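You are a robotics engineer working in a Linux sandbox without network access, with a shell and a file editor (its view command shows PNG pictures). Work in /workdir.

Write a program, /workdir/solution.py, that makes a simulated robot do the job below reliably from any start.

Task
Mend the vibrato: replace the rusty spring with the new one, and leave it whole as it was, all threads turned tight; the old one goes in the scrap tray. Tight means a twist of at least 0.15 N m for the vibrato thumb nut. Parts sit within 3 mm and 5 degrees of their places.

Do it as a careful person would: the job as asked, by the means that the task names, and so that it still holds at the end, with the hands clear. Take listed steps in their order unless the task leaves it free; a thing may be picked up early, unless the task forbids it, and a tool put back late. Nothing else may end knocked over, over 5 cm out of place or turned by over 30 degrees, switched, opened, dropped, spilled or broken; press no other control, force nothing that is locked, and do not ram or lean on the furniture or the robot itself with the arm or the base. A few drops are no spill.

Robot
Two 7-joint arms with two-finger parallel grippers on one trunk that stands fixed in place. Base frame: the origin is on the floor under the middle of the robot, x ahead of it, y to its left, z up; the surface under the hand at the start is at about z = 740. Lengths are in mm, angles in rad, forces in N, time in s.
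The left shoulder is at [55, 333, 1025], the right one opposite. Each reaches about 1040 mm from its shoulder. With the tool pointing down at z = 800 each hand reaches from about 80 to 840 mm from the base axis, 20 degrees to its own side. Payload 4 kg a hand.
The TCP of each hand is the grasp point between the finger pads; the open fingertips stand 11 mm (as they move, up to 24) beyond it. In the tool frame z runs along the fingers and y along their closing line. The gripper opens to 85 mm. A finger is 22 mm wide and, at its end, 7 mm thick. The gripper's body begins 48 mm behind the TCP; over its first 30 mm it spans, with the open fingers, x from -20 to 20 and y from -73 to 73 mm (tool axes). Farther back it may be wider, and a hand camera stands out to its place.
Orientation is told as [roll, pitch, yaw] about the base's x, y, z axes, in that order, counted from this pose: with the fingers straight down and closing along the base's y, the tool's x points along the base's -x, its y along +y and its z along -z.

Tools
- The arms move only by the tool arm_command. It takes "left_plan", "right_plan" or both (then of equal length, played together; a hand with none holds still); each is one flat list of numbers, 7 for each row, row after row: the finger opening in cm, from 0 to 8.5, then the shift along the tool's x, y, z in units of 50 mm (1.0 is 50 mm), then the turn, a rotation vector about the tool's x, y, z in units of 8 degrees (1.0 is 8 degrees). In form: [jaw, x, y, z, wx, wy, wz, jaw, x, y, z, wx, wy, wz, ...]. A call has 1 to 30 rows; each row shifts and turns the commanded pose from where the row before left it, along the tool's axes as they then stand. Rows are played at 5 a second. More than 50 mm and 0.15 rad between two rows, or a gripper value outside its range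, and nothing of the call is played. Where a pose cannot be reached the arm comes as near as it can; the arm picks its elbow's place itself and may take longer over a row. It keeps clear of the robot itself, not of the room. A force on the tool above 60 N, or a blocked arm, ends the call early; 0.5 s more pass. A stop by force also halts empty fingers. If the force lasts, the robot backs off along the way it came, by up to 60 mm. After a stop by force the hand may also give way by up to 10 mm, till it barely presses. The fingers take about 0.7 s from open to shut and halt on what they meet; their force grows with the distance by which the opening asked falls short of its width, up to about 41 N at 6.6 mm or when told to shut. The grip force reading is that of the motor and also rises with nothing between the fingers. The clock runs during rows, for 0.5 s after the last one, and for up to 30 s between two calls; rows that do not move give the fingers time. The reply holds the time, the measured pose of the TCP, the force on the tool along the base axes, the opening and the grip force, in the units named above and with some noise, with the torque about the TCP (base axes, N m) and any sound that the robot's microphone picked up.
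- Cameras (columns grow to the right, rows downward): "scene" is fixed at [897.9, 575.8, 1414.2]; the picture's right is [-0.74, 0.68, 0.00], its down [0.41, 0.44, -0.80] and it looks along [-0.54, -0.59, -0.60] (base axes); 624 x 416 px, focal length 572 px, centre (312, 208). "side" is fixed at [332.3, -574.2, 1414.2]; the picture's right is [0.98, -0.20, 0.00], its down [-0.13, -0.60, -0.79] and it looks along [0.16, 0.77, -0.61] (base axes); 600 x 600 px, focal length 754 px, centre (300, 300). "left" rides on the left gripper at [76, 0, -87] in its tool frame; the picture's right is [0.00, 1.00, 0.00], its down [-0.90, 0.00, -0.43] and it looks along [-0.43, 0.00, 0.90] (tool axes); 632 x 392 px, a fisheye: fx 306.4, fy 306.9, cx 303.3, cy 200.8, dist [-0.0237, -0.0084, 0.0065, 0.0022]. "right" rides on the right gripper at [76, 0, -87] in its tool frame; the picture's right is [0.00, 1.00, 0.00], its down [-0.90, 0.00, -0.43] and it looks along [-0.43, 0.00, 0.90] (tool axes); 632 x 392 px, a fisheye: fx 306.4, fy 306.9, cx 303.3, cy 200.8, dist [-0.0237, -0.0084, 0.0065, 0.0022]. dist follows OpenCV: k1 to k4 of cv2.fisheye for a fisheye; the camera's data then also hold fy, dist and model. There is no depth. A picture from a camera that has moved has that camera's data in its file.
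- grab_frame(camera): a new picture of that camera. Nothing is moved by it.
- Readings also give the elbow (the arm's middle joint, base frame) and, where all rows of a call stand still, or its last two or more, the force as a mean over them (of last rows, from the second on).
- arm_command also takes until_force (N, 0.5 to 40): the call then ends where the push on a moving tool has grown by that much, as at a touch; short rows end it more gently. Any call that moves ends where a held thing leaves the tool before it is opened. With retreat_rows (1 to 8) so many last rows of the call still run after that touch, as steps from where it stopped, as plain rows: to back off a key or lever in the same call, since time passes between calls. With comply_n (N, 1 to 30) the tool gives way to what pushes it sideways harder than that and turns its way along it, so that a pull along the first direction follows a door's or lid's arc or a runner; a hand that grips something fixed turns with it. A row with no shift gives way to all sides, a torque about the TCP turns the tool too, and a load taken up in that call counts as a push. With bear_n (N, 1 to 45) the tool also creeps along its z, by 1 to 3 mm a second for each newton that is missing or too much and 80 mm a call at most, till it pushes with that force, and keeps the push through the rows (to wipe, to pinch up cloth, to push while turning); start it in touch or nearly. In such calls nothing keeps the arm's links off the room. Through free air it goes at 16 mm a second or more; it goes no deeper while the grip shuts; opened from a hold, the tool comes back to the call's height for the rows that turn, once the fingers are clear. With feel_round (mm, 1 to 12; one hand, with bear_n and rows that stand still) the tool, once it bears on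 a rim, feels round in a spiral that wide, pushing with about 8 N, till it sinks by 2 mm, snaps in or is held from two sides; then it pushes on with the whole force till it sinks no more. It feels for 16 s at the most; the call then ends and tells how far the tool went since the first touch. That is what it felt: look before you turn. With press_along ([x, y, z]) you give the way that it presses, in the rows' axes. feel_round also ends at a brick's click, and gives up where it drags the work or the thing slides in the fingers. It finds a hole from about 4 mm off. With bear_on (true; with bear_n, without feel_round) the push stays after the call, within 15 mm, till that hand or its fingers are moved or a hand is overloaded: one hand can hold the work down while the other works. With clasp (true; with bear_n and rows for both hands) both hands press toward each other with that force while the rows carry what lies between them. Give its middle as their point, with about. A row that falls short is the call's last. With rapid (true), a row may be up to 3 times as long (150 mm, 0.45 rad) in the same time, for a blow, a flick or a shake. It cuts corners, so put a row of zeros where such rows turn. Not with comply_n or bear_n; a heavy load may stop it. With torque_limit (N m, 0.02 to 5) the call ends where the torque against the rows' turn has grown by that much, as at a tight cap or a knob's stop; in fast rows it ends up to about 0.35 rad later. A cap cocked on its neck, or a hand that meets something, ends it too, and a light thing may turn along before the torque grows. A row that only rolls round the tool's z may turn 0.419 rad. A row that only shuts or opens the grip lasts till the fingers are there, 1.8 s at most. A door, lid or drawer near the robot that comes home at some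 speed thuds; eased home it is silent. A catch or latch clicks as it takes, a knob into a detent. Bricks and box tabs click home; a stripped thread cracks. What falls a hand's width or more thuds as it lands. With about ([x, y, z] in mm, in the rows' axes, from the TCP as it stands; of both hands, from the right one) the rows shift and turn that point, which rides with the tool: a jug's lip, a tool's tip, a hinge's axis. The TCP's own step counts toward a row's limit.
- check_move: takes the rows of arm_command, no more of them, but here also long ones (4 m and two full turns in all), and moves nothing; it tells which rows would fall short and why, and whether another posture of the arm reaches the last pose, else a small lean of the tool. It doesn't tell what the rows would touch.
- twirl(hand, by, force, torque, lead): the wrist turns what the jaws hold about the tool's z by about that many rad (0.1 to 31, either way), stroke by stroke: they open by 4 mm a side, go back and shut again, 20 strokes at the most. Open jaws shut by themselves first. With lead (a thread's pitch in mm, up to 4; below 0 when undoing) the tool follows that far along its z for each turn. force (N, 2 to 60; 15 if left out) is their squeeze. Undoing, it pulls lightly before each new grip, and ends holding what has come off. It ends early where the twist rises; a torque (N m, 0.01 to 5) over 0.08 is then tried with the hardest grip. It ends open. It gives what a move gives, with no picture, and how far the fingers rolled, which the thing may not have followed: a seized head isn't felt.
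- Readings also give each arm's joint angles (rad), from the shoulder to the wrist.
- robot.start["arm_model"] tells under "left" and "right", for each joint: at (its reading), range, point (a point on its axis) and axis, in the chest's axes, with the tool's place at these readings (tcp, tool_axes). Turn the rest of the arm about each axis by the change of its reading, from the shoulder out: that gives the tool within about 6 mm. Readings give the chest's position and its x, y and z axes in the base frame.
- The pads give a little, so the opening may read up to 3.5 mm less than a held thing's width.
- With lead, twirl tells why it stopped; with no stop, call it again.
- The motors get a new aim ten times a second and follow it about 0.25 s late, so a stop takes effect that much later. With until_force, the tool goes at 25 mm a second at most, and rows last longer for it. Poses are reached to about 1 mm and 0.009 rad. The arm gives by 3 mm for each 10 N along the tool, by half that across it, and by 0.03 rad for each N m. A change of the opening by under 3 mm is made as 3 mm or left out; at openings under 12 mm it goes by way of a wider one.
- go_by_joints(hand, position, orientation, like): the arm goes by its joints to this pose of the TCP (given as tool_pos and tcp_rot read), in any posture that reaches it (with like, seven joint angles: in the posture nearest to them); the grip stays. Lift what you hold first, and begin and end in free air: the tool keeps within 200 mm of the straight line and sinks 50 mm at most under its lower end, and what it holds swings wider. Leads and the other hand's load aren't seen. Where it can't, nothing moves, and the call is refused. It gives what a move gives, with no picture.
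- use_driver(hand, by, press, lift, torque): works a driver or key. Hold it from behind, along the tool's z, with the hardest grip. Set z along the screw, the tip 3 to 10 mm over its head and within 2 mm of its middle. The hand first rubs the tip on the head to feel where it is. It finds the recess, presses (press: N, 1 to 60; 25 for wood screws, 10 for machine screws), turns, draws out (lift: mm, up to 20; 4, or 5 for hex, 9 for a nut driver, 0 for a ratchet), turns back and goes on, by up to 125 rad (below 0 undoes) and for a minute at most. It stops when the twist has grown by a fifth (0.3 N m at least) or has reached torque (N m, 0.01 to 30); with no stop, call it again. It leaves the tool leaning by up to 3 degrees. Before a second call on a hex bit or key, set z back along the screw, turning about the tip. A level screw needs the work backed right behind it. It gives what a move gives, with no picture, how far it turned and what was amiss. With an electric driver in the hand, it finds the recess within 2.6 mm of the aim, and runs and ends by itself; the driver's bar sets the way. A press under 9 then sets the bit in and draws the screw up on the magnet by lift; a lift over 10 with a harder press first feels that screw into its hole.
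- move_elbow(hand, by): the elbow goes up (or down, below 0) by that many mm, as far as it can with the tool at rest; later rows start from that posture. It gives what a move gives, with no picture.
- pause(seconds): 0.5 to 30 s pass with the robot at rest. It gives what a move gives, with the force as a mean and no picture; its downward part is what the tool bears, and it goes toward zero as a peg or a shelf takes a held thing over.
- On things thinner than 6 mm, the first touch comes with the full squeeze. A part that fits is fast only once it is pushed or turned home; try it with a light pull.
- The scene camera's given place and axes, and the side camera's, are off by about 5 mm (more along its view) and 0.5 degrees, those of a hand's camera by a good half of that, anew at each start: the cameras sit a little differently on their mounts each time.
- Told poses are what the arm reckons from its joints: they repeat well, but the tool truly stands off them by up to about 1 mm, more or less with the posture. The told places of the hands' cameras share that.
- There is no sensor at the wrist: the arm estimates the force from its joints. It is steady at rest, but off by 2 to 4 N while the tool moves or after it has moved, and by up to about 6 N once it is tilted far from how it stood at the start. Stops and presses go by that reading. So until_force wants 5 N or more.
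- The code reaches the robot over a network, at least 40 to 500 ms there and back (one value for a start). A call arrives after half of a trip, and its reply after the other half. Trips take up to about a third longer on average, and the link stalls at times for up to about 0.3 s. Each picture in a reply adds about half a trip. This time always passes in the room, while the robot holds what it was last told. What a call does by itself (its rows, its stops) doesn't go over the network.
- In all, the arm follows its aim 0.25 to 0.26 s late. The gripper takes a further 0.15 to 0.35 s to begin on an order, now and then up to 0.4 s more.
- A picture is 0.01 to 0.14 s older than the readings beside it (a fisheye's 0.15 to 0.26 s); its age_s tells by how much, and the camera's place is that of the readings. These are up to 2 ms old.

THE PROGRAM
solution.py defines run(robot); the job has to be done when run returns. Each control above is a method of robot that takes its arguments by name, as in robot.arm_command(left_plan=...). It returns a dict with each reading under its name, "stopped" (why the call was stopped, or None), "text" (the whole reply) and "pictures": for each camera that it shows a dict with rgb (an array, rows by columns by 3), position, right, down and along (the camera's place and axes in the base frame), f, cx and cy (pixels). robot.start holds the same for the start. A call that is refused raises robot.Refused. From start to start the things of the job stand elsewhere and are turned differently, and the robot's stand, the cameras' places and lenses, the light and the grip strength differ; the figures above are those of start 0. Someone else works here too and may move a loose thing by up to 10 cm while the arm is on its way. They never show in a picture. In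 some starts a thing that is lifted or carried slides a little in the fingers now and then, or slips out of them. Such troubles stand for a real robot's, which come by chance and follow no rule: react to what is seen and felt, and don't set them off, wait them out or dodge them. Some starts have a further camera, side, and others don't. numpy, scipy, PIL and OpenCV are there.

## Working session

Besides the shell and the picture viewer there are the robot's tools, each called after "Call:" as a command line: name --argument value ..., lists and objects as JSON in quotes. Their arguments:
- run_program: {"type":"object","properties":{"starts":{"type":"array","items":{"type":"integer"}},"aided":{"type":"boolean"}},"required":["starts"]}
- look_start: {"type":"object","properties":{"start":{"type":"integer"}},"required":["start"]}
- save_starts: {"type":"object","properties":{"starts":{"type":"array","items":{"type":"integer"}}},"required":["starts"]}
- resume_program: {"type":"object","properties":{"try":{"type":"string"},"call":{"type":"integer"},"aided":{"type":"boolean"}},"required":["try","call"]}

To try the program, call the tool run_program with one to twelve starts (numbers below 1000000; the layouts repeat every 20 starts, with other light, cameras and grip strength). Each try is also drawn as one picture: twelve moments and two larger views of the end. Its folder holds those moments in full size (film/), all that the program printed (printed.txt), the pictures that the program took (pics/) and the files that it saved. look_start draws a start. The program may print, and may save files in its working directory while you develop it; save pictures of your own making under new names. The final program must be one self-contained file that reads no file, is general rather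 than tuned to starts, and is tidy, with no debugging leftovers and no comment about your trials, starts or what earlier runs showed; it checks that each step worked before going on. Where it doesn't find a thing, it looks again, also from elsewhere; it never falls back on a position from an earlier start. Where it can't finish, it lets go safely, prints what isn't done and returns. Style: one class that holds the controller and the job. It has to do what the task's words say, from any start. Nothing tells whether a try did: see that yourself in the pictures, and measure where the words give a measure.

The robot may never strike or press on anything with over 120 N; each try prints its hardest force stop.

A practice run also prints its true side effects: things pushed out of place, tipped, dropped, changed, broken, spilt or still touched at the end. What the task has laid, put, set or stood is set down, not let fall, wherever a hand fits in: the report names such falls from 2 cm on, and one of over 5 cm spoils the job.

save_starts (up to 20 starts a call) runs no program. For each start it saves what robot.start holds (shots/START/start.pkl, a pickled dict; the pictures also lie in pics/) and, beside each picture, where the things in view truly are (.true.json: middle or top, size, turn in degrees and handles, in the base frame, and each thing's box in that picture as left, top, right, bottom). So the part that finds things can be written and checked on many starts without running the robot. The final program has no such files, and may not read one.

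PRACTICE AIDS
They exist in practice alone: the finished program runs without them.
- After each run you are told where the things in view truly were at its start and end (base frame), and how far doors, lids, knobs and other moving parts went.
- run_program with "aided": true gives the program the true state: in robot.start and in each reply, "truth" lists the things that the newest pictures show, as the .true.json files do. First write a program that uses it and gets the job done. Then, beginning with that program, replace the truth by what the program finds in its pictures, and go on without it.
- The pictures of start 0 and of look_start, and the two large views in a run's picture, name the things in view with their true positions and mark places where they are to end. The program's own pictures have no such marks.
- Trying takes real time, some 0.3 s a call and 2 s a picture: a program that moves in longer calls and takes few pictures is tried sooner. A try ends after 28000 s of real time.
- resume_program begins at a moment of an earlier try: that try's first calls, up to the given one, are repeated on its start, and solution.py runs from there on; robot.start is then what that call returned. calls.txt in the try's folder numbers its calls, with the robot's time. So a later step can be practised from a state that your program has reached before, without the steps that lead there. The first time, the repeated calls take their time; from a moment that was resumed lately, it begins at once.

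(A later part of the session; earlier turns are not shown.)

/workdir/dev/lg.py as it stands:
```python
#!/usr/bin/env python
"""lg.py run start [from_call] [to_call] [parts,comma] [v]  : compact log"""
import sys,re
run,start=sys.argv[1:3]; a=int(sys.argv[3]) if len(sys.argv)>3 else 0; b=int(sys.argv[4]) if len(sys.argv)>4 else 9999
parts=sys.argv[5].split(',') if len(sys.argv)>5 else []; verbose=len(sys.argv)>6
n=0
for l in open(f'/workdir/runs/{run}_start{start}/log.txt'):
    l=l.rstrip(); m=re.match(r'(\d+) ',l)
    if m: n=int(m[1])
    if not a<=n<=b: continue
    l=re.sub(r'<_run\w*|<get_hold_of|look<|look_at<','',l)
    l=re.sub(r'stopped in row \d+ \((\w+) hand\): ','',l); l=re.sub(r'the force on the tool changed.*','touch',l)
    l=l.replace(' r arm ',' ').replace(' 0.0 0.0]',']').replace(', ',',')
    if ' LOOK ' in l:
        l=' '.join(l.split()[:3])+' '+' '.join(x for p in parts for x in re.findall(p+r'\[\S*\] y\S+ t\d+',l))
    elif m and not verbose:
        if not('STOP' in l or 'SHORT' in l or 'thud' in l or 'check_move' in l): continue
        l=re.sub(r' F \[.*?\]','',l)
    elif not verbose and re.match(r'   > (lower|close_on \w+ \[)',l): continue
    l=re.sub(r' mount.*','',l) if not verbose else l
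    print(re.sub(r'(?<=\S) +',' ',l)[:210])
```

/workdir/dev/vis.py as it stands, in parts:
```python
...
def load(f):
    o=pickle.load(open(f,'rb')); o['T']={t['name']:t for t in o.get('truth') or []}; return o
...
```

Call:
run_program --starts '[53,54,55,56,57,58,59,42,45,47,51,43]' --aided true

```text
start 53: the program ran to its end; ended at 61 s after 36 calls; force stops 0; side effects: none; picture: runs/014_start53/film.png
truly, at the start (base frame, mm): spring middle [521.0, -195.0, 766.0], turned 137.0 degrees; spring cap middle [420.0, -45.0, 818.0], turned -90.0 degrees; vibrato handle middle [420.0, 3.0, 824.0], turned -90.0 degrees; vibrato thumb nut middle [420.0, -45.0, 833.0], turned -90.0 degrees; rusty spring middle [420.0, -45.0, 802.0], turned -90.0 degrees; scrap tray top [393.0, -210.0, 757.0], turned 162.0 degrees; spring vibrato middle [446.0, -40.0, 793.0], turned -90.0 degrees; vibrato work board middle [426.0, -15.0, 750.0], turned -90.0 degrees; red scrap dish middle [393.0, -210.0, 766.0], turned 162.0 degrees; vibrato leaflet middle [720.0, -201.0, 873.0], turned -82.0 degrees; flannel middle [715.0, 284.0, 760.0], its own corners [[710.0, 386.0, 741.0], [649.0, 276.0, 742.0], [720.0, 159.0, 754.0], [785.0, 380.0, 741.0]], 30% lying open
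truly, at the end (base frame, mm): spring middle [521.0, -195.0, 766.0], turned 137.0 degrees; spring cap middle [420.0, -45.0, 818.0], turned -90.0 degrees; vibrato handle middle [420.0, 3.0, 824.0], turned -90.0 degrees; vibrato thumb nut middle [420.0, -45.0, 833.0], turned -90.0 degrees; rusty spring middle [420.0, -45.0, 802.0], turned -90.0 degrees; scrap tray top [393.0, -210.0, 757.0], turned 162.0 degrees; spring vibrato middle [446.0, -40.0, 793.0], turned -90.0 degrees; vibrato work board middle [426.0, -15.0, 750.0], turned -90.0 degrees; red scrap dish middle [393.0, -210.0, 766.0], turned 162.0 degrees; vibrato leaflet middle [720.0, -201.0, 873.0], turned -82.0 degrees; flannel middle [715.0, 284.0, 760.0], its own corners [[710.0, 386.0, 741.0], [649.0, 276.0, 742.0], [720.0, 159.0, 754.0], [785.0, 380.0, 741.0]], 30% lying open
Trying again: the right hand did not get where it was sent.
Trying again: the right hand did not get where it was sent.
Trying again: the right hand did not get where it was sent.
Trying again: the right hand did not get where it was sent.
Trying again: the right hand did not get where it was sent.
Trying again: the right hand did not get where it was sent.
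Trying again: the right hand did not get where it was sent.
Trying again: the right hand did not get where it was sent.
Stopped: too many tries went wrong. Not done: take off the thumb nut; take off the handle; take off the spring cap; put the rusty spring in the scrap tray; put on the new spring; put the spring cap back; put the handle back; screw the thumb nut on; tighten the thumb nut.

start 54: the program ran to its end; ended at 553 s after 245 calls; force stops 0; side effects: none; picture: runs/014_start54/film.png
truly, at the start (base frame, mm): spring middle [486.0, -210.0, 766.0], turned 123.0 degrees; spring cap middle [470.0, 5.0, 818.0], turned -90.0 degrees; vibrato handle middle [470.0, 53.0, 824.0], turned -90.0 degrees; vibrato thumb nut middle [470.0, 5.0, 833.0], turned -90.0 degrees; rusty spring middle [470.0, 5.0, 802.0], turned -90.0 degrees; scrap tray top [401.0, -200.0, 757.0], turned -90.0 degrees; red scrap dish middle [401.0, -200.0, 766.0], turned -90.0 degrees; spring vibrato middle [496.0, 10.0, 793.0], turned -90.0 degrees; vibrato work board middle [476.0, 35.0, 750.0], turned -90.0 degrees; flannel middle [765.0, 334.0, 760.0], its own corners [[760.0, 436.0, 741.0], [699.0, 326.0, 742.0], [770.0, 210.0, 754.0], [835.0, 430.0, 741.0]], 30% lying open; vibrato leaflet middle [787.0, -127.0, 873.0], turned -97.0 degrees
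truly, at the end (base frame, mm): spring middle [461.0, 3.0, 802.0], turned 135.0 degrees; spring cap middle [461.0, 4.0, 818.0], turned -131.0 degrees; vibrato handle middle [462.0, 51.0, 824.0], turned -91.0 degrees; vibrato thumb nut middle [461.0, 4.0, 833.0], turned 80.0 degrees; rusty spring middle [401.0, -200.0, 770.0], turned -90.0 degrees; scrap tray top [401.0, -200.0, 757.0], turned -90.0 degrees; spring vibrato middle [487.0, 9.0, 793.0], turned -91.0 degrees; vibrato work board middle [476.0, 35.0, 750.0], turned -90.0 degrees; red scrap dish middle [401.0, -200.0, 766.0], turned -90.0 degrees; flannel middle [765.0, 334.0, 760.0], its own corners [[760.0, 436.0, 741.0], [699.0, 326.0, 742.0], [770.0, 210.0, 754.0], [835.0, 430.0, 741.0]], 30% lying open; vibrato leaflet middle [787.0, -127.0, 873.0], turned -97.0 degrees
Trying again: the spring cap slipped out of the fingers.
The vibrato is mended.

start 55: the program ran to its end; ended at 587 s after 247 calls; force stops 0; side effects: none; picture: runs/014_start55/film.png
truly, at the start (base frame, mm): spring middle [454.0, -160.0, 766.0], turned 165.0 degrees; spring cap middle [370.0, 55.0, 818.0], turned -90.0 degrees; vibrato handle middle [370.0, 103.0, 824.0], turned -90.0 degrees; vibrato thumb nut middle [370.0, 55.0, 833.0], turned -90.0 degrees; rusty spring middle [370.0, 55.0, 802.0], turned -90.0 degrees; scrap tray top [301.0, -150.0, 757.0], turned -90.0 degrees; red scrap dish middle [301.0, -150.0, 766.0], turned -90.0 degrees; spring vibrato middle [396.0, 60.0, 793.0], turned -90.0 degrees; vibrato work board middle [376.0, 85.0, 750.0], turned -90.0 degrees; flannel middle [665.0, 383.0, 760.0], its own corners [[660.0, 486.0, 741.0], [599.0, 376.0, 742.0], [670.0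, 259.0, 754.0], [735.0, 480.0, 741.0]], 30% lying open; vibrato leaflet middle [680.0, 17.0, 873.0], turned -89.0 degrees
truly, at the end (base frame, mm): spring middle [362.0, 54.0, 802.0], turned 165.0 degrees; spring cap middle [361.0, 54.0, 818.0], turned -177.0 degrees; vibrato handle middle [362.0, 102.0, 824.0], turned -91.0 degrees; vibrato thumb nut middle [361.0, 54.0, 833.0], turned -40.0 degrees; rusty spring middle [301.0, -150.0, 770.0], turned -89.0 degrees; scrap tray top [301.0, -150.0, 757.0], turned -90.0 degrees; spring vibrato middle [388.0, 59.0, 793.0], turned -91.0 degrees; vibrato work board middle [376.0, 85.0, 750.0], turned -90.0 degrees; red scrap dish middle [301.0, -150.0, 766.0], turned -90.0 degrees; vibrato leaflet middle [680.0, 17.0, 873.0], turned -89.0 degrees; flannel middle [665.0, 383.0, 760.0], its own corners [[660.0, 486.0, 741.0], [599.0, 376.0, 742.0], [670.0, 259.0, 754.0], [735.0, 480.0, 741.0]], 30% lying open
Trying again: the spring cap is not where it was a moment ago.
The vibrato is mended.

start 56: the program ran to its end; ended at 535 s after 244 calls; force stops 0; side effects: none; picture: runs/014_start56/film.png
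truly, at the start (base frame, mm): spring middle [580.0, -152.0, 766.0], turned -53.0 degrees; spring cap middle [470.0, 105.0, 818.0], turned -90.0 degrees; vibrato handle middle [470.0, 153.0, 824.0], turned -90.0 degrees; vibrato thumb nut middle [470.0, 105.0, 833.0], turned -90.0 degrees; rusty spring middle [470.0, 105.0, 802.0], turned -90.0 degrees; scrap tray top [488.0, -90.0, 757.0], turned 96.0 degrees; spring vibrato middle [496.0, 110.0, 793.0], turned -90.0 degrees; vibrato work board middle [476.0, 135.0, 750.0], turned -90.0 degrees; red scrap dish middle [488.0, -90.0, 766.0], turned 96.0 degrees; vibrato leaflet middle [759.0, 54.0, 873.0], turned -88.0 degrees; flannel middle [765.0, 433.0, 760.0], its own corners [[760.0, 536.0, 741.0], [699.0, 426.0, 742.0], [770.0, 309.0, 754.0], [835.0, 530.0, 741.0]], 30% lying open
truly, at the end (base frame, mm): spring middle [463.0, 104.0, 802.0], turned -47.0 degrees; spring cap middle [462.0, 104.0, 818.0], turned -95.0 degrees; vibrato handle middle [463.0, 152.0, 824.0], turned -90.0 degrees; vibrato thumb nut middle [463.0, 104.0, 833.0], turned 41.0 degrees; rusty spring middle [487.0, -90.0, 770.0], turned -84.0 degrees; scrap tray top [488.0, -90.0, 757.0], turned 96.0 degrees; spring vibrato middle [489.0, 109.0, 793.0], turned -90.0 degrees; vibrato work board middle [476.0, 135.0, 750.0], turned -90.0 degrees; red scrap dish middle [488.0, -90.0, 766.0], turned 96.0 degrees; vibrato leaflet middle [759.0, 54.0, 873.0], turned -88.0 degrees; flannel middle [765.0, 433.0, 760.0], its own corners [[760.0, 536.0, 741.0], [699.0, 426.0, 742.0], [770.0, 309.0, 754.0], [835.0, 530.0, 741.0]], 30% lying open
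The vibrato is mended.

start 57: the program ran to its end; ended at 549 s after 243 calls; force stops 0; side effects: none; picture: runs/014_start57/film.png
truly, at the start (base frame, mm): spring middle [407.0, -217.0, 766.0], turned 77.0 degrees; spring cap middle [370.0, 5.0, 818.0], turned -90.0 degrees; vibrato handle middle [370.0, 53.0, 824.0], turned -90.0 degrees; vibrato thumb nut middle [370.0, 5.0, 833.0], turned -90.0 degrees; rusty spring middle [370.0, 5.0, 802.0], turned -90.0 degrees; scrap tray top [518.0, -151.0, 757.0], turned -95.0 degrees; spring vibrato middle [396.0, 10.0, 793.0], turned -90.0 degrees; red scrap dish middle [518.0, -151.0, 766.0], turned -95.0 degrees; vibrato work board middle [376.0, 35.0, 750.0], turned -90.0 degrees; vibrato leaflet middle [707.0, -65.0, 873.0], turned -92.0 degrees; flannel middle [665.0, 333.0, 760.0], its own corners [[660.0, 436.0, 741.0], [599.0, 326.0, 742.0], [670.0, 209.0, 754.0], [735.0, 430.0, 741.0]], 30% lying open
truly, at the end (base frame, mm): spring middle [367.0, 4.0, 802.0], turned 77.0 degrees; spring cap middle [367.0, 4.0, 818.0], turned -88.0 degrees; vibrato handle middle [368.0, 51.0, 824.0], turned -90.0 degrees; vibrato thumb nut middle [368.0, 4.0, 833.0], turned -137.0 degrees; rusty spring middle [518.0, -151.0, 770.0], turned -96.0 degrees; scrap tray top [518.0, -151.0, 757.0], turned -95.0 degrees; spring vibrato middle [394.0, 9.0, 793.0], turned -90.0 degrees; vibrato work board middle [376.0, 35.0, 750.0], turned -90.0 degrees; red scrap dish middle [518.0, -151.0, 766.0], turned -95.0 degrees; flannel middle [665.0, 333.0, 760.0], its own corners [[660.0, 436.0, 741.0], [599.0, 326.0, 742.0], [670.0, 209.0, 754.0], [735.0, 430.0, 741.0]], 30% lying open; vibrato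 leaflet middle [707.0, -65.0, 873.0], turned -92.0 degrees
Trying again: the spring cap is not where it was a moment ago.
The vibrato is mended.

start 58: the program ran to its end; ended at 643 s after 421 calls; force stops 0; side effects: none; picture: runs/014_start58/film.png
truly, at the start (base frame, mm): spring middle [539.0, -152.0, 753.0], turned 150.0 degrees; spring cap middle [370.0, 5.0, 818.0], turned -90.0 degrees; vibrato handle middle [370.0, 53.0, 824.0], turned -90.0 degrees; vibrato thumb nut middle [370.0, 5.0, 833.0], turned -90.0 degrees; rusty spring middle [370.0, 5.0, 802.0], turned -90.0 degrees; scrap tray top [371.0, -186.0, 757.0], turned 82.0 degrees; red scrap dish middle [371.0, -186.0, 766.0], turned 82.0 degrees; spring vibrato middle [396.0, 10.0, 793.0], turned -90.0 degrees; vibrato leaflet middle [703.0, -20.0, 873.0], turned -86.0 degrees; vibrato work board middle [376.0, 35.0, 750.0], turned -90.0 degrees; flannel middle [665.0, 333.0, 760.0], its own corners [[660.0, 436.0, 741.0], [599.0, 326.0, 742.0], [670.0, 209.0, 754.0], [735.0, 430.0, 741.0]], 30% lying open
truly, at the end (base frame, mm): spring middle [539.0, -152.0, 753.0], turned 150.0 degrees; spring cap middle [369.0, 6.0, 819.0], turned -89.0 degrees; vibrato handle middle [366.0, 52.0, 816.0], turned -87.0 degrees; vibrato thumb nut middle [291.0, -31.0, 763.0], turned 91.0 degrees; rusty spring middle [369.0, 5.0, 802.0], turned -89.0 degrees; scrap tray top [371.0, -186.0, 757.0], turned 82.0 degrees; vibrato leaflet middle [703.0, -20.0, 873.0], turned -86.0 degrees; red scrap dish middle [371.0, -186.0, 766.0], turned 82.0 degrees; vibrato work board middle [376.0, 35.0, 750.0], turned -90.0 degrees; spring vibrato middle [394.0, 11.0, 793.0],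 turned -89.0 degrees; flannel middle [665.0, 333.0, 760.0], its own corners [[660.0, 436.0, 741.0], [599.0, 326.0, 742.0], [670.0, 209.0, 754.0], [735.0, 430.0, 741.0]], 30% lying open
Trying again: the thumb nut slipped out of the fingers.
Trying again: the thumb nut is not where it was a moment ago.
Trying again: the thumb nut is not where it was a moment ago.
Trying again: the thumb nut is not where it was a moment ago.
Trying again: the thumb nut is not where it was a moment ago.
Trying again: the thumb nut is not where it was a moment ago.
Trying again: the thumb nut is not where it was a moment ago.
Trying again: the thumb nut is not where it was a moment ago.
Stopped: too many tries went wrong. Not done: take off the thumb nut; take off the handle; take off the spring cap; put the rusty spring in the scrap tray; put on the new spring; put the spring cap back; put the handle back; screw the thumb nut on; tighten the thumb nut.

start 59: the program ran to its end; ended at 659 s after 272 calls; force stops 0; side effects: none; picture: runs/014_start59/film.png
truly, at the start (base frame, mm): spring middle [663.0, 18.0, 766.0], turned -123.0 degrees; spring cap middle [520.0, 105.0, 818.0], turned -90.0 degrees; vibrato handle middle [520.0, 153.0, 824.0], turned -90.0 degrees; vibrato thumb nut middle [520.0, 105.0, 833.0], turned -90.0 degrees; rusty spring middle [520.0, 105.0, 802.0], turned -90.0 degrees; scrap tray top [509.0, -92.0, 757.0], turned -63.0 degrees; spring vibrato middle [546.0, 110.0, 793.0], turned -90.0 degrees; vibrato work board middle [526.0, 135.0, 750.0], turned -90.0 degrees; red scrap dish middle [509.0, -92.0, 766.0], turned -63.0 degrees; vibrato leaflet middle [844.0, -35.0, 873.0], turned -97.0 degrees
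truly, at the end (base frame, mm): spring middle [520.0, 99.0, 802.0], turned -163.0 degrees; spring cap middle [520.0, 99.0, 818.0], turned -89.0 degrees; vibrato handle middle [519.0, 146.0, 824.0], turned -90.0 degrees; vibrato thumb nut middle [519.0, 99.0, 833.0], turned 85.0 degrees; rusty spring middle [511.0, -93.0, 770.0], turned -63.0 degrees; scrap tray top [509.0, -92.0, 757.0], turned -63.0 degrees; spring vibrato middle [545.0, 105.0, 793.0], turned -89.0 degrees; vibrato work board middle [526.0, 135.0, 750.0], turned -90.0 degrees; red scrap dish middle [509.0, -92.0, 766.0], turned -63.0 degrees; flannel middle [815.0, 433.0, 760.0], its own corners [[810.0, 536.0, 741.0], [749.0, 426.0, 742.0], [820.0, 309.0, 754.0], [885.0, 530.0, 741.0]], 30% lying open; vibrato leaflet middle [844.0, -35.0, 873.0], turned -97.0 degrees
Trying again: the new spring slipped out of the fingers.
The vibrato is mended.

start 42: the program ran to its end; ended at 642 s after 293 calls; force stops 0; side effects: none; picture: runs/014_start42/film.png
truly, at the start (base frame, mm): spring middle [576.0, -90.0, 766.0], turned -92.0 degrees; spring cap middle [520.0, 155.0, 818.0], turned -90.0 degrees; vibrato handle middle [520.0, 203.0, 824.0], turned -90.0 degrees; vibrato thumb nut middle [520.0, 155.0, 833.0], turned -90.0 degrees; rusty spring middle [520.0, 155.0, 802.0], turned -90.0 degrees; scrap tray top [451.0, -50.0, 757.0], turned -90.0 degrees; spring vibrato middle [546.0, 160.0, 793.0], turned -90.0 degrees; vibrato work board middle [526.0, 185.0, 750.0], turned -90.0 degrees; red scrap dish middle [451.0, -50.0, 766.0], turned -90.0 degrees
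truly, at the end (base frame, mm): spring middle [517.0, 156.0, 802.0], turned -92.0 degrees; spring cap middle [518.0, 156.0, 818.0], turned -106.0 degrees; vibrato handle middle [518.0, 203.0, 824.0], turned -91.0 degrees; vibrato thumb nut middle [517.0, 156.0, 833.0], turned -135.0 degrees; rusty spring middle [452.0, -50.0, 770.0], turned -89.0 degrees; scrap tray top [451.0, -50.0, 757.0], turned -90.0 degrees; spring vibrato middle [543.0, 161.0, 793.0], turned -90.0 degrees; vibrato work board middle [526.0, 185.0, 750.0], turned -90.0 degrees; red scrap dish middle [451.0, -50.0, 766.0], turned -90.0 degrees; flannel middle [815.0, 483.0, 760.0], its own corners [[810.0, 586.0, 741.0], [749.0, 476.0, 742.0], [820.0, 359.0, 754.0], [885.0, 580.0, 741.0]], 30% lying open; vibrato leaflet middle [859.0, 89.0, 873.0], turned -89.0 degrees; care kit work board middle [566.0, 15.0, 576.0], turned -90.0 degrees
Trying again: the thumb nut slipped out of the fingers.
Trying again: the thumb nut is not where it was a moment ago.
Trying again: the new spring is not where it was a moment ago.
The vibrato is mended.

start 45: the program ran to its end; ended at 532 s after 242 calls; force stops 0; side effects: none; picture: runs/014_start45/film.png
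truly, at the start (base frame, mm): spring middle [541.0, -177.0, 753.0], turned 118.0 degrees; spring cap middle [370.0, 5.0, 818.0], turned -90.0 degrees; vibrato handle middle [370.0, 53.0, 824.0], turned -90.0 degrees; vibrato thumb nut middle [370.0, 5.0, 833.0], turned -90.0 degrees; rusty spring middle [370.0, 5.0, 802.0], turned -90.0 degrees; scrap tray top [301.0, -200.0, 757.0], turned -90.0 degrees; red scrap dish middle [301.0, -200.0, 766.0], turned -90.0 degrees; spring vibrato middle [396.0, 10.0, 793.0], turned -90.0 degrees; vibrato leaflet middle [718.0, -22.0, 873.0], turned -84.0 degrees; vibrato work board middle [376.0, 35.0, 750.0], turned -90.0 degrees; flannel middle [665.0, 333.0, 760.0], its own corners [[660.0, 436.0, 741.0], [599.0, 326.0, 742.0], [670.0, 209.0, 754.0], [735.0, 430.0, 741.0]], 30% lying open
truly, at the end (base frame, mm): spring middle [368.0, -10.0, 802.0], turned 116.0 degrees; spring cap middle [368.0, -10.0, 818.0], turned -93.0 degrees; vibrato handle middle [367.0, 38.0, 824.0], turned -89.0 degrees; vibrato thumb nut middle [368.0, -9.0, 833.0], turned -48.0 degrees; rusty spring middle [301.0, -200.0, 770.0], turned -89.0 degrees; scrap tray top [301.0, -200.0, 757.0], turned -90.0 degrees; spring vibrato middle [394.0, -4.0, 793.0], turned -89.0 degrees; vibrato work board middle [376.0, 35.0, 750.0], turned -90.0 degrees; red scrap dish middle [301.0, -200.0, 766.0], turned -90.0 degrees; vibrato leaflet middle [718.0, -22.0, 873.0], turned -84.0 degrees; flannel middle [665.0, 333.0, 760.0], its own corners [[660.0, 436.0, 741.0], [599.0, 326.0, 742.0], [670.0, 209.0, 754.0], [735.0, 430.0, 741.0]], 30% lying open
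The vibrato is mended.

start 47: the program ran to its end; ended at 557 s after 244 calls; force stops 0; side effects: none; picture: runs/014_start47/film.png
truly, at the start (base frame, mm): spring middle [464.0, -185.0, 766.0], turned -146.0 degrees; spring cap middle [420.0, 55.0, 818.0], turned -90.0 degrees; vibrato handle middle [420.0, 103.0, 824.0], turned -90.0 degrees; vibrato thumb nut middle [420.0, 55.0, 833.0], turned -90.0 degrees; rusty spring middle [420.0, 55.0, 802.0], turned -90.0 degrees; scrap tray top [351.0, -150.0, 757.0], turned -90.0 degrees; spring vibrato middle [446.0, 60.0, 793.0], turned -90.0 degrees; vibrato leaflet middle [710.0, -40.0, 873.0], turned -85.0 degrees; vibrato work board middle [426.0, 85.0, 750.0], turned -90.0 degrees; red scrap dish middle [351.0, -150.0, 766.0], turned -90.0 degrees; flannel middle [715.0, 383.0, 760.0], its own corners [[710.0, 486.0, 741.0], [649.0, 376.0, 742.0], [720.0, 259.0, 754.0], [785.0, 480.0, 741.0]], 30% lying open
truly, at the end (base frame, mm): spring middle [421.0, 58.0, 802.0], turned 103.0 degrees; spring cap middle [421.0, 57.0, 818.0], turned -92.0 degrees; vibrato handle middle [423.0, 105.0, 824.0], turned -93.0 degrees; vibrato thumb nut middle [420.0, 57.0, 833.0], turned 43.0 degrees; rusty spring middle [353.0, -149.0, 770.0], turned -89.0 degrees; scrap tray top [351.0, -150.0, 757.0], turned -90.0 degrees; spring vibrato middle [446.0, 62.0, 793.0], turned -91.0 degrees; vibrato work board middle [426.0, 85.0, 750.0], turned -90.0 degrees; red scrap dish middle [351.0, -150.0, 766.0], turned -90.0 degrees; vibrato leaflet middle [710.0, -40.0, 873.0], turned -85.0 degrees; flannel middle [715.0, 383.0, 760.0], its own corners [[710.0, 486.0, 741.0], [649.0, 376.0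, 742.0], [720.0, 259.0, 754.0], [785.0, 480.0, 741.0]], 30% lying open
Trying again: the new spring is not where it was a moment ago.
Trying again: the new spring slipped out of the fingers.
The vibrato is mended.

start 51: the program ran to its end; ended at 599 s after 249 calls; force stops 0; side effects: none; picture: runs/014_start51/film.png
truly, at the start (base frame, mm): spring middle [556.0, -58.0, 766.0], turned -179.0 degrees; spring cap middle [420.0, 5.0, 818.0], turned -90.0 degrees; vibrato handle middle [420.0, 53.0, 824.0], turned -90.0 degrees; vibrato thumb nut middle [420.0, 5.0, 833.0], turned -90.0 degrees; rusty spring middle [420.0, 5.0, 802.0], turned -90.0 degrees; scrap tray top [505.0, -257.0, 757.0], turned 38.0 degrees; spring vibrato middle [446.0, 10.0, 793.0], turned -90.0 degrees; vibrato work board middle [426.0, 35.0, 750.0], turned -90.0 degrees; red scrap dish middle [505.0, -257.0, 766.0], turned 38.0 degrees; flannel middle [715.0, 333.0, 760.0], its own corners [[710.0, 436.0, 741.0], [649.0, 326.0, 742.0], [720.0, 209.0, 754.0], [785.0, 430.0, 741.0]], 30% lying open; vibrato leaflet middle [733.0, -86.0, 873.0], turned -85.0 degrees
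truly, at the end (base frame, mm): spring middle [415.0, 1.0, 802.0], turned 138.0 degrees; spring cap middle [415.0, -1.0, 818.0], turned -97.0 degrees; vibrato handle middle [415.0, 47.0, 824.0], turned -90.0 degrees; vibrato thumb nut middle [415.0, 0.0, 833.0], turned 87.0 degrees; rusty spring middle [506.0, -257.0, 770.0], turned -52.0 degrees; scrap tray top [505.0, -257.0, 757.0], turned 38.0 degrees; spring vibrato middle [441.0, 5.0, 793.0], turned -90.0 degrees; vibrato work board middle [426.0, 35.0, 750.0], turned -90.0 degrees; red scrap dish middle [505.0, -257.0, 766.0], turned 38.0 degrees; vibrato leaflet middle [733.0, -86.0, 873.0], turned -85.0 degrees; flannel middle [715.0, 333.0, 760.0], its own corners [[710.0, 436.0, 741.0], [649.0, 326.0, 742.0], [720.0, 209.0, 754.0], [785.0, 430.0, 741.0]], 30% lying open
Trying again: the spring cap is not where it was a moment ago.
The vibrato is mended.

start 43: the program ran to its end; ended at 603 s after 277 calls; force stops 0; side effects: none; picture: runs/014_start43/film.png
truly, at the start (base frame, mm): spring middle [559.0, -93.0, 752.0], turned -86.0 degrees; spring cap middle [370.0, 105.0, 818.0], turned -90.0 degrees; vibrato handle middle [370.0, 153.0, 824.0], turned -90.0 degrees; vibrato thumb nut middle [370.0, 105.0, 833.0], turned -90.0 degrees; rusty spring middle [370.0, 105.0, 802.0], turned -90.0 degrees; scrap tray top [367.0, -112.0, 757.0], turned -51.0 degrees; spring vibrato middle [396.0, 110.0, 793.0], turned -90.0 degrees; vibrato work board middle [376.0, 135.0, 750.0], turned -90.0 degrees; red scrap dish middle [367.0, -112.0, 766.0], turned -51.0 degrees; vibrato leaflet middle [718.0, 81.0, 873.0], turned -97.0 degrees; flannel middle [665.0, 433.0, 760.0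], its own corners [[660.0, 536.0, 741.0], [599.0, 426.0, 742.0], [670.0, 309.0, 754.0], [735.0, 530.0, 741.0]], 30% lying open
truly, at the end (base frame, mm): spring middle [370.0, 101.0, 802.0], turned -163.0 degrees; spring cap middle [369.0, 101.0, 818.0], turned -87.0 degrees; vibrato handle middle [370.0, 149.0, 824.0], turned -90.0 degrees; vibrato thumb nut middle [370.0, 102.0, 833.0], turned 139.0 degrees; rusty spring middle [366.0, -113.0, 770.0], turned -51.0 degrees; scrap tray top [367.0, -112.0, 757.0], turned -51.0 degrees; spring vibrato middle [396.0, 107.0, 793.0], turned -90.0 degrees; vibrato work board middle [376.0, 135.0, 750.0], turned -90.0 degrees; red scrap dish middle [367.0, -112.0, 766.0], turned -51.0 degrees; flannel middle [665.0, 433.0, 760.0], its own corners [[660.0, 536.0, 741.0], [599.0, 426.0, 742.0], [670.0, 309.0, 754.0], [735.0, 530.0, 741.0]], 30% lying open; vibrato leaflet middle [718.0, 81.0, 873.0], turned -97.0 degrees
Trying again: the handle slipped out of the fingers.
The vibrato is mended.
```

```bash
cd /workdir; python dev/lg.py 014 53 17 30 nut v | cut -c1-170; for s in 54 55 56 57 59 42 45 47 51 43; do echo == $s; grep -E ' put_on\S* r arm.*STOP|lower<put_on' runs/014_start$s/log.txt | sed -E 's/<_run\w*//g; s/stopped in row [0-9]+ \(right hand\): //; s/the force on the tool ch.*/touch/; s/ r arm//; s/ q7 \S+//; s/; the commanded[^[]*//; s/ \| [^]]*\]/]/' | head -5| cut -c1-190; done
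```

```text
17 t39 take_stock<prepare [419.4 -135.1 942.3 | 89.9 -0.1 -0.1] F [2.2,1.9,0.9] w 85.1 q7 -2.841
18 LOOK take_stock<prepare nut[420,-45,833] y-90 t0
   > fit [420.1 -44.6 752.6 | 90.3] 0.91 mount [2.1 0.2 -1.5 | 0.1 0.1 -0.4]
   > detect scrap tray
   > detect scrap tray [393.7 -209.5 765.6 | 161.9] 0.99
   > detect new spring
   > detect new spring [521.7 -194.1 765.6 | 0.0] 0.92
19 t42 travel<hover_over_stud<prepare [420.4 -44.3 870.0 | 90.4 -0.1 0.1] F [0.8,0.4,1.6] w 36.5 q7 -3.049
20 LOOK check_vibrato<hover_over_stud nut[420,-45,833] y-90 t0
   > fit [420.6 -44.7 752.6 | 90.2] 0.98 mount [2.1 0.2 -1.5 | 0.1 0.1 -0.4]
21 t45 set_rest<prepare l arm [419.4 175.0 923.3 | 89.9 64.9 -0.4] F [2.1,-0.5,0.2] w 0.0 q7 1.248
22 t46 set_rest<prepare l arm [420.7 146.3 803.2 | 89.9 65.2 -0.4] F [2.2,-1.1,0.7] w 0.0 q7 1.354
23 t47 set_rest<prepare l arm [419.5 106.3 803.5 | 89.8 64.9 -0.4] F [2.4,-0.5,0.0] w 0.0 q7 1.295
24 t49 set_rest<prepare l arm [419.8 106.8 812.8 | 89.9 64.9 -0.5] F [1.7,-2.3,-0.7] w 0.0 q7 1.285
   > insist DONE ['wrapped']
25 t50 travel<hover_over_stud<unscrew [420.7 -46.0 870.4 | 88.9 -0.2 0.0] F [0.2,0.4,0.8] w 36.5 q7 -3.058 SHORT
!! InterruptedError bring the right hand did not get where it was sent
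26 t51 travel<hover_over_stud<unscrew [421.1 -46.4 871.5 | 87.3 -0.3 0.4] F [0.4,0.6,-0.1] w 36.5 q7 -3.056 SHORT
!! InterruptedError bring the right hand did not get where it was sent
27 t52 travel<hover_over_stud<unscrew [421.4 -47.4 871.1 | 86.5 -0.5 0.5] F [1.0,1.3,0.0] w 36.5 q7 -3.056 SHORT
!! InterruptedError bring the right hand did not get where it was sent
28 t53 travel<hover_over_stud<unscrew [421.7 -48.6 871.0 | 85.7 -0.7 0.3] F [1.3,0.9,-0.3] w 36.5 q7 -3.068 SHORT
!! InterruptedError bring the right hand did not get where it was sent
29 t54 travel<hover_over_stud<unscrew [422.0 -48.4 871.8 | 85.2 -0.7 0.2] F [1.3,0.5,-0.2] w 36.5 q7 -3.067 SHORT
!! InterruptedError bring the right hand did not get where it was sent
30 t54 travel<hover_over_stud<unscrew [422.0 -48.4 871.7 | 85.2 -0.7 0.2] F [1.4,0.6,-0.3] w 36.5 q7 -3.068 SHORT
!! InterruptedError bring the right hand did not get where it was sent
== 54
151 t285 lower<put_on [467.1 7.7 825.9] F [-1.2, -0.4, 1.9] w 23.2     
152 t286 lower<put_on [467.1 7.6 825.8] F [-1.1, -0.3, 0.0] w 23.2 STOP touch
153 t288 lower<put_on [467.1 7.6 825.8] F [-1.0, -0.4, -0.4] w 23.2 STOP touch
154 t298 put_on [462.5 6.8 821.9] F [-2.6, 0.9, 0.1] w 23.2 STOP it sank and bears again, or is held from two sides[-4.6, -0.9, -3.9]
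180 t330 lower<put_on [461.3 7.1 838.2] F [0.0, -3.2, 4.1] w 28.0     
== 55
145 t295 lower<put_on [366.6 55.4 825.5] F [-0.4, 1.1, 1.9] w 23.1     
146 t296 lower<put_on [366.5 55.1 825.5] F [0.0, 1.0, 1.0] w 23.1 STOP touch
147 t298 lower<put_on [366.5 55.2 825.5] F [-0.3, 1.2, 1.0] w 23.1 STOP touch
182 t360 lower<put_on [363.0 53.6 839.4] F [0.4, 1.4, 6.0] w 28.1     
200 t385 lower<put_on [363.2 88.8 846.2] F [-0.5, 1.3, 1.7] w 14.9 STOP touch
== 56
145 t268 lower<put_on [466.6 105.5 825.7] F [0.3, 0.9, 0.5] w 23.5     
146 t269 lower<put_on [466.5 105.5 825.7] F [0.3, 1.0, -0.1] w 23.5 STOP touch
147 t271 lower<put_on [466.6 105.5 825.7] F [0.2, 1.0, -0.1] w 23.5 STOP touch
148 t283 put_on [465.3 104.3 821.0] F [-0.1, 0.4, 0.6] w 23.1 STOP it sank and bears again, or is held from two sides[-1.5, -1.4, -4.5]
174 t313 lower<put_on [465.5 103.3 838.6] F [0.9, 1.0, 0.3] w 27.9 STOP touch
== 57
152 t298 lower<put_on [368.7 5.4 824.8] F [1.4, -0.8, 0.6] w 23.2     
153 t300 lower<put_on [368.8 5.6 822.3] F [1.4, -1.2, 1.6] w 23.2 STOP touch
178 t330 lower<put_on [368.5 5.5 838.8] F [1.5, -0.6, 0.4] w 27.9 STOP touch
196 t352 lower<put_on [368.5 39.7 845.9] F [0.9, 0.0, 1.0] w 14.8 STOP touch
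== 59
175 t356 lower<put_on [523.5 107.5 825.7] F [-0.1, 0.5, 1.2] w 23.0     
176 t357 lower<put_on [523.2 107.2 825.8] F [-0.2, -0.2, 0.8] w 23.0 STOP touch
177 t359 lower<put_on [523.3 107.4 825.7] F [0.2, -0.1, 0.8] w 23.0 STOP touch
205 t425 lower<put_on [520.4 101.1 857.1] F [-0.8, -0.4, 0.9] w 28.1 STOP touch
206 t426 lower<put_on [520.3 101.0 856.9] F [-0.8, -0.3, 0.9] w 28.1 STOP touch
== 42
204 t368 lower<put_on [523.1 156.6 826.0] F [-0.6, -1.3, 3.5] w 24.0     
205 t369 lower<put_on [522.8 156.6 826.0] F [-1.3, -1.4, 2.5] w 24.0 STOP touch
206 t371 lower<put_on [523.0 156.7 826.0] F [-1.4, -1.2, 2.2] w 24.0 STOP touch
226 t413 lower<put_on [518.4 154.8 839.7] F [-3.4, -0.7, 6.2] w 26.8     
244 t436 lower<put_on [518.8 189.7 845.4] F [-1.5, -0.2, 4.2] w 14.8     
== 45
147 t269 lower<put_on [369.8 0.5 830.0] F [0.6, 0.0, 2.8] w 24.0     
148 t270 lower<put_on [369.8 0.6 829.8] F [1.5, 0.4, 0.6] w 24.0 STOP touch
149 t271 lower<put_on [369.9 0.7 829.8] F [1.5, 0.1, 0.9] w 24.0 STOP touch
176 t319 lower<put_on [369.6 -8.2 838.7] F [1.8, 0.6, 3.0] w 28.0 STOP touch
195 t340 lower<put_on [368.6 26.9 846.0] F [2.7, 0.5, 2.3] w 14.8 STOP touch
== 47
160 t304 lower<put_on [422.2 56.7 825.9] F [-0.1, -0.6, 1.7] w 23.2     
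161 t306 lower<put_on [421.9 56.4 825.2] F [-0.8, 0.5, 0.0] w 23.2 STOP touch
162 t308 lower<put_on [421.8 56.7 822.0] F [0.0, 0.3, 0.9] w 23.2 STOP touch
179 t332 lower<put_on [421.7 56.8 838.9] F [0.2, 0.7, 1.6] w 28.0 STOP touch
197 t354 lower<put_on [422.3 91.7 845.4] F [-1.1, -0.3, 5.3] w 14.8     
== 51
145 t298 lower<put_on [421.1 4.7 825.8] F [-0.1, -0.9, 2.9] w 23.2     
146 t300 lower<put_on [421.0 4.6 825.8] F [0.7, -0.9, 0.6] w 23.2 STOP touch
147 t302 lower<put_on [421.0 4.7 825.8] F [0.9, -0.9, 0.5] w 23.2 STOP touch
182 t364 lower<put_on [415.5 -0.1 838.9] F [-0.3, -1.2, 5.1] w 27.7     
200 t387 lower<put_on [415.8 35.6 854.1] F [-0.5, 0.4, -0.1] w 14.8 STOP touch
== 43
192 t349 lower<put_on [370.0 101.7 825.1] F [0.7, 1.3, 1.5] w 23.2     
193 t350 lower<put_on [369.8 101.5 825.1] F [-0.3, 1.1, -0.4] w 23.2 STOP touch
194 t352 lower<put_on [369.9 101.7 825.1] F [-0.2, 1.5, -0.6] w 23.2 STOP touch
195 t364 put_on [370.8 103.4 820.8] F [-1.1, 1.6, -1.0] w 23.2 STOP it sank and bears again, or is held from two sides[0.9, 1.8, -4.1]
212 t384 lower<put_on [371.0 101.6 839.3] F [-1.1, 0.3, 4.7] w 28.0     
```

```bash
cd /workdir; cat > dev/lp.sh <<'E'
#!/bin/bash
# lp.sh run start from to : verbose short lines
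python /workdir/dev/lg.py $1 $2 $3 $4 ${5:-vib} v | grep -v -E '> lower|> fit \[' | sed -E 's/; the commanded[^[]*//; s/ q7 \S+//; s/<(fetch|screw_on)//' | cut -c1-${6:-170}
E
chmod +x dev/lp.sh; dev/lp.sh 014 45 143 158 vib,new; echo;  dev/lp.sh 014 59 176 186 vib,new; dev/lp.sh 014 59 205 211 cap; echo; dev/lp.sh 014 51 146 156 vib,new;  dev/lp.sh 014 51 200 206 handle; python - <<'E'
import pickle,numpy as np
for k in (9,11,18,20):
    try: r=pickle.load(open(f'/workdir/runs/014_start53/k{k:03d}.pkl','rb'))['read']; print(k,r['right_joint angles'],r['right_elbow'],r['right_tool_pos'],r['right_tcp_rot'])
    except Exception as e: pass
print(pickle.load(open('/workdir/shots/13/start.pkl','rb'))['right_joint angles'])
E
dev/lp.sh 014 53 0 17 | grep -v LOOK| cut -c1-90; grep q7 runs/014_start53/log.txt | head -17 | grep -o 'q7 \S*' | tr '\n' ' '
```

```text
143 t258 travel<hover_over_stud<put_on [539.9 -177.0 877.6 | 91.7 -0.1 0.0] F [2.0,0.4,1.1] w 24.0
144 t261 travel<hover_over_stud<put_on [369.4 0.5 885.5 | 91.7 -0.1 0.0] F [2.4,-0.8,1.0] w 24.0
145 LOOK check_vibrato<hover_over_stud vib[396,8,793] y-89 t0 new[370,1,861] y118 t0
   > inhand new [ 0.86 -0.61 -0.56] tilt 0
146 t262 put_on [370.0 0.2 874.1 | 91.7 -0.1 0.0] F [1.8,0.6,0.8] w 24.0
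147 t269 lower<put_on [369.8 0.5 830.0 | 91.7 -0.1 0.0] F [0.6,0.0,2.8] w 24.0
148 t270 lower<put_on [369.8 0.6 829.8 | 91.7 -0.1 0.0] F [1.5,0.4,0.6] w 24.0 STOP touch
149 t271 lower<put_on [369.9 0.7 829.8 | 91.7 -0.1 0.0] F [1.5,0.1,0.9] w 24.0 STOP touch
150 t288 put_on [368.2 -8.1 825.9 | 92.7 -0.7 -2.0] F [9.1,3.5,10.0] w 24.0 [-1.7,-9.1,-3.8]
151 t290 let_go<put_on [368.2 -8.0 826.0 | 92.7 -0.7 -2.1] F [0.5,0.7,2.2] w 36.8
152 t291 put_on [361.5 -11.8 876.0 | 92.2 -0.2 0.0] F [1.4,0.0,0.2] w 36.8
   > insist DONE ['wrapped','new spring','put_on']
153 t293 travel<find [388.0 -106.1 877.8 | 92.2 -0.1 0.4] F [0.5,1.3,0.8] w 60.8
154 LOOK find vib[396,-1,793] y-88 t0 new[369,-8,802] y117 t0
   > detect spring cap [388.2 -136.4 756.3 | 0.0] 1.00
   > plan_grasp [388.2 -136.4 777.6 | 91.6] cost -6.0 jaw 42 yaw 0.00 pitch 0.00
155 t294 travel<pick_up [388.1 -136.7 806.0 | 92.2 0.0 0.4] F [2.2,-0.1,2.4] w 42.4
156 t295 travel<pick_up [388.1 -136.8 801.9 | 92.2 0.0 0.4] F [1.4,-0.1,1.1] w 42.4
157 LOOK pick_up vib[396,-1,793] y-88 t0 new[369,-8,802] y117 t0
   > fit_resting spring cap [388.2 -136.4 756.3 | 0.0] -> [387.5 -136.2 756.3 | 0.0] 1.00
158 t296 pick_up [386.8 -136.5 790.8 | 92.2 0.0 0.4] F [0.1,0.1,2.9] w 42.4

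176 t357 lower<put_on [523.2 107.2 825.8 | 90.1 0.0 0.1] F [-0.2,-0.2,0.8] w 23.0 STOP touch
177 t359 lower<put_on [523.3 107.4 825.7 | 90.1 0.0 0.1] F [0.2,-0.1,0.8] w 23.0 STOP touch
178 t377 put_on [523.9 108.2 825.5 | 89.3 -0.2 0.0] F [-2.1,-2.6,7.7] w 23.0 [0.4,0.8,-0.1]
179 t394 put_on [518.4 99.5 821.6 | 91.0 -1.1 -0.9] F [8.6,1.3,7.6] w 23.0 [-5.5,-8.7,-4.0]
180 t396 let_go<put_on [518.5 99.5 821.6 | 91.1 -1.0 -0.9] F [-0.3,0.4,-0.6] w 37.1
181 t397 put_on [510.7 98.7 869.1 | 91.0 -0.3 0.6] F [0.0,-0.6,-1.6] w 37.1
   > insist DONE ['wrapped','new spring','put_on']
182 t398 travel<find [444.6 20.7 877.7 | 91.0 -0.4 0.6] F [0.2,0.7,-0.3] w 60.5
183 LOOK find vib[546,105,793] y-89 t0 new[519,99,802] y-163 t0
   > detect spring cap [445.5 -8.3 756.2 | 0.0] 1.00
   > plan_grasp [445.5 -8.3 777.5 | 90.1] cost -6.0 jaw 42 yaw 0.00 pitch 0.00
184 t400 travel<pick_up [445.9 -8.5 806.9 | 91.0 -0.3 0.6] F [-0.2,-0.5,-0.1] w 42.5
185 t401 travel<pick_up [446.3 -8.1 801.9 | 90.5 -0.3 0.6] F [-0.6,-0.3,0.3] w 42.5
186 LOOK pick_up vib[546,105,793] y-89 t0 new[519,99,802] y-163 t0
   > fit_resting spring cap [445.5 -8.3 756.2 | 0.0] -> [445.4 -8.2 756.2 | 0.0] 1.00
205 t425 lower<put_on [520.4 101.1 857.1 | 91.0 -0.3 0.6] F [-0.8,-0.4,0.9] w 28.1 STOP touch
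206 t426 lower<put_on [520.3 101.0 856.9 | 91.0 -0.3 0.6] F [-0.8,-0.3,0.9] w 28.1 STOP touch
207 t434 put_on [517.4 99.5 839.4 | 90.7 -0.6 -0.7] F [1.6,-0.2,-1.5] w 28.1 STOP it sank and bears again,or is held from two sides[-2.6,-1.3,0.3]
208 t436 let_go<put_on [517.4 99.5 839.5 | 90.7 -0.6 -0.7] F [0.6,-0.9,-1.3] w 41.0
209 t436 put_on [517.3 98.4 868.3 | 90.6 0.1 0.2] F [0.5,0.0,-1.3] w 41.0
   > insist DONE ['wrapped','spring cap','put_on']
210 t438 travel<find [410.5 181.5 878.4 | 90.3 0.0 -0.1] F [-0.3,0.5,-0.8] w 60.1
211 LOOK find cap[518,99,818] y-90 t0
   > detect handle [429.1 140.5 756.2 | 90.3] 1.00
   > plan_grasp [428.9 175.5 778.2 | 90.3] cost -6.0 jaw 29 yaw 0.00 pitch 0.00

146 t300 lower<put_on [421.0 4.6 825.8 | 90.1 0.2 0.0] F [0.7,-0.9,0.6] w 23.2 STOP touch
147 t302 lower<put_on [421.0 4.7 825.8 | 90.1 0.2 0.0] F [0.9,-0.9,0.5] w 23.2 STOP touch
148 t319 put_on [414.1 1.1 821.5 | 92.2 0.5 0.0] F [1.9,-1.5,7.0] w 23.2 [-7.0,-3.8,-4.1]
149 t321 let_go<put_on [414.1 1.0 821.5 | 92.2 0.4 0.0] F [1.9,-1.1,-0.6] w 37.6
150 t322 put_on [413.2 0.4 872.8 | 90.8 0.7 0.2] F [-0.8,-1.8,-0.9] w 37.6
   > insist DONE ['wrapped','new spring','put_on']
151 t324 travel<find [404.0 -107.1 878.8 | 90.8 0.6 0.2] F [1.1,0.8,0.1] w 60.4
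152 LOOK find vib[441,6,793] y-90 t0 new[414,1,802] y138 t0
   > detect spring cap [404.5 -136.1 756.5 | 0.0] 1.00
   > plan_grasp [404.5 -136.1 777.8 | 89.8] cost -6.0 jaw 42 yaw 0.00 pitch 0.00
153 t326 travel<pick_up [405.3 -137.6 808.8 | 90.4 0.7 0.1] F [0.4,1.9,-0.7] w 42.6
154 t327 travel<pick_up [404.9 -136.5 803.6 | 90.4 0.7 0.1] F [-0.1,-0.2,0.6] w 42.6
155 LOOK pick_up vib[441,6,793] y-90 t0 new[414,1,802] y138 t0
   > fit_resting spring cap [404.5 -136.1 756.5 | 0.0] -> [404.5 -136.1 756.5 | 0.0] 0.00
!! InterruptedError bring the spring cap is not where it was a moment ago
156 t329 travel<find [405.4 -135.5 808.1 | 90.4 0.7 0.1] F [-1.0,-1.5,-1.7] w 42.6
200 t387 lower<put_on [415.8 35.6 854.1 | 90.7 0.6 0.0] F [-0.5,0.4,-0.1] w 14.8 STOP touch
201 t389 lower<put_on [415.7 35.6 854.0 | 90.7 0.7 0.0] F [-1.0,0.9,0.1] w 14.8 STOP touch
202 t394 put_on [415.0 32.9 844.9 | 90.4 -2.9 0.1] F [0.8,0.9,1.2] w 14.8 STOP it sank and bears again,or is held from two sides[-0.8,-3.0,-9.3]
203 t396 let_go<put_on [415.0 32.9 844.8 | 90.4 -2.9 0.1] F [1.2,1.0,0.3] w 27.7
204 t397 put_on [415.0 33.1 869.7 | 90.4 0.2 0.0] F [0.4,0.1,-1.9] w 27.7
   > insist DONE ['wrapped','handle','put_on']
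205 t398 travel<find [331.7 -26.1 878.0 | 90.4 0.1 -0.1] F [-0.2,0.3,-1.3] w 60.8
206 LOOK find handle[415,48,823] y-90 t1
   > detect thumb nut [330.7 -56.1 759.5 | 0.0] 1.00
   > plan_grasp [330.7 -56.1 779.2 | 90.2] cost -6.0 jaw 36 yaw 0.00 pitch 0.00
18 [2.754, -0.775, 1.7, 1.819, 0.803, 1.304, -2.841] [333.0, -427.9, 1330.2] [419.4, -135.1, 942.3] [-0.002, -0.002, 1.569]
20 [3.061, -0.951, 1.838, 1.751, 0.974, 1.248, -3.049] [399.0, -343.8, 1274.0] [420.4, -44.3, 870.0] [0.002, -0.002, 1.578]
[-0.897, 0.538, -1.524, 1.499, 0.538, 1.609, 2.546]
1 t4 left_hand_away<find_vibrato l arm [400.3 428.9 1100.0 | -0.3 0.0 0.1] F [0.5,-0.4,-1.
2 t11 left_hand_away<find_vibrato l go_ [400.0 430.3 1099.9 | 89.9] F [0.6,-0.5,-0.3] w 0.
   joints [-1.293,0.562,-1.672,1.553,0.56,1.639,1.22]
   > insist DONE ['wrapped']
3 t14 survey<take_stock<prepare [420.1 -38.4 903.0 | -0.1 0.1 -0.1] F [1.9,-1.6,1.0] w 85.
5 t18 survey<take_stock<prepare [445.3 -33.7 903.4 | -89.9 0.2 -0.1] F [0.2,0.8,0.3] w 85.
7 t22 survey<take_stock<prepare [439.8 -68.5 903.1 | 179.9 0.0 0.1] F [1.0,1.3,-0.7] w 85.
9 t25 survey<take_stock<prepare [419.9 -48.3 903.4 | 90.1 -0.3 0.1] F [2.3,-0.3,2.3] w 85.
11 t28 measure_nut_top<take_stock<prepare [420.2 -44.4 886.1 | 90.2 -0.2 0.1] F [1.0,-0.1,
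12 t30 measure_nut_top<take_stock<prepare [420.1 -44.7 873.0 | 90.2 -0.1 0.2] F [0.2,0.4,0
13 t34 lower<measure_nut_top<take_stock [420.3 -45.6 862.6 | 90.1 -0.1 0.2] F [0.1,-0.1,1.
14 t35 lower<measure_nut_top<take_stock [420.3 -45.5 862.6 | 90.2 -0.2 0.2] F [0.0,0.2,1.1
15 t36 measure_nut_top<take_stock<prepare [420.4 -44.4 901.5 | 90.2 -0.2 0.0] F [-1.0,0.6,
16 t38 take_stock<prepare [420.1 -44.9 941.8 | 90.0] F [0.9,1.8,0.2] w 85.1
17 t39 take_stock<prepare [419.4 -135.1 942.3 | 89.9 -0.1 -0.1] F [2.2,1.9,0.9] w 85.1
q7 3.061 q7 1.22 q7 1.67 q7 0.068 q7 -1.316 q7 -2.939 q7 -3.009 q7 -3.044 q7 -3.054 q7 -3.054 q7 -3.018 q7 -2.972 q7 -2.841 q7 -3.049 q7 1.248 q7 1.354 q7 1.295 
```

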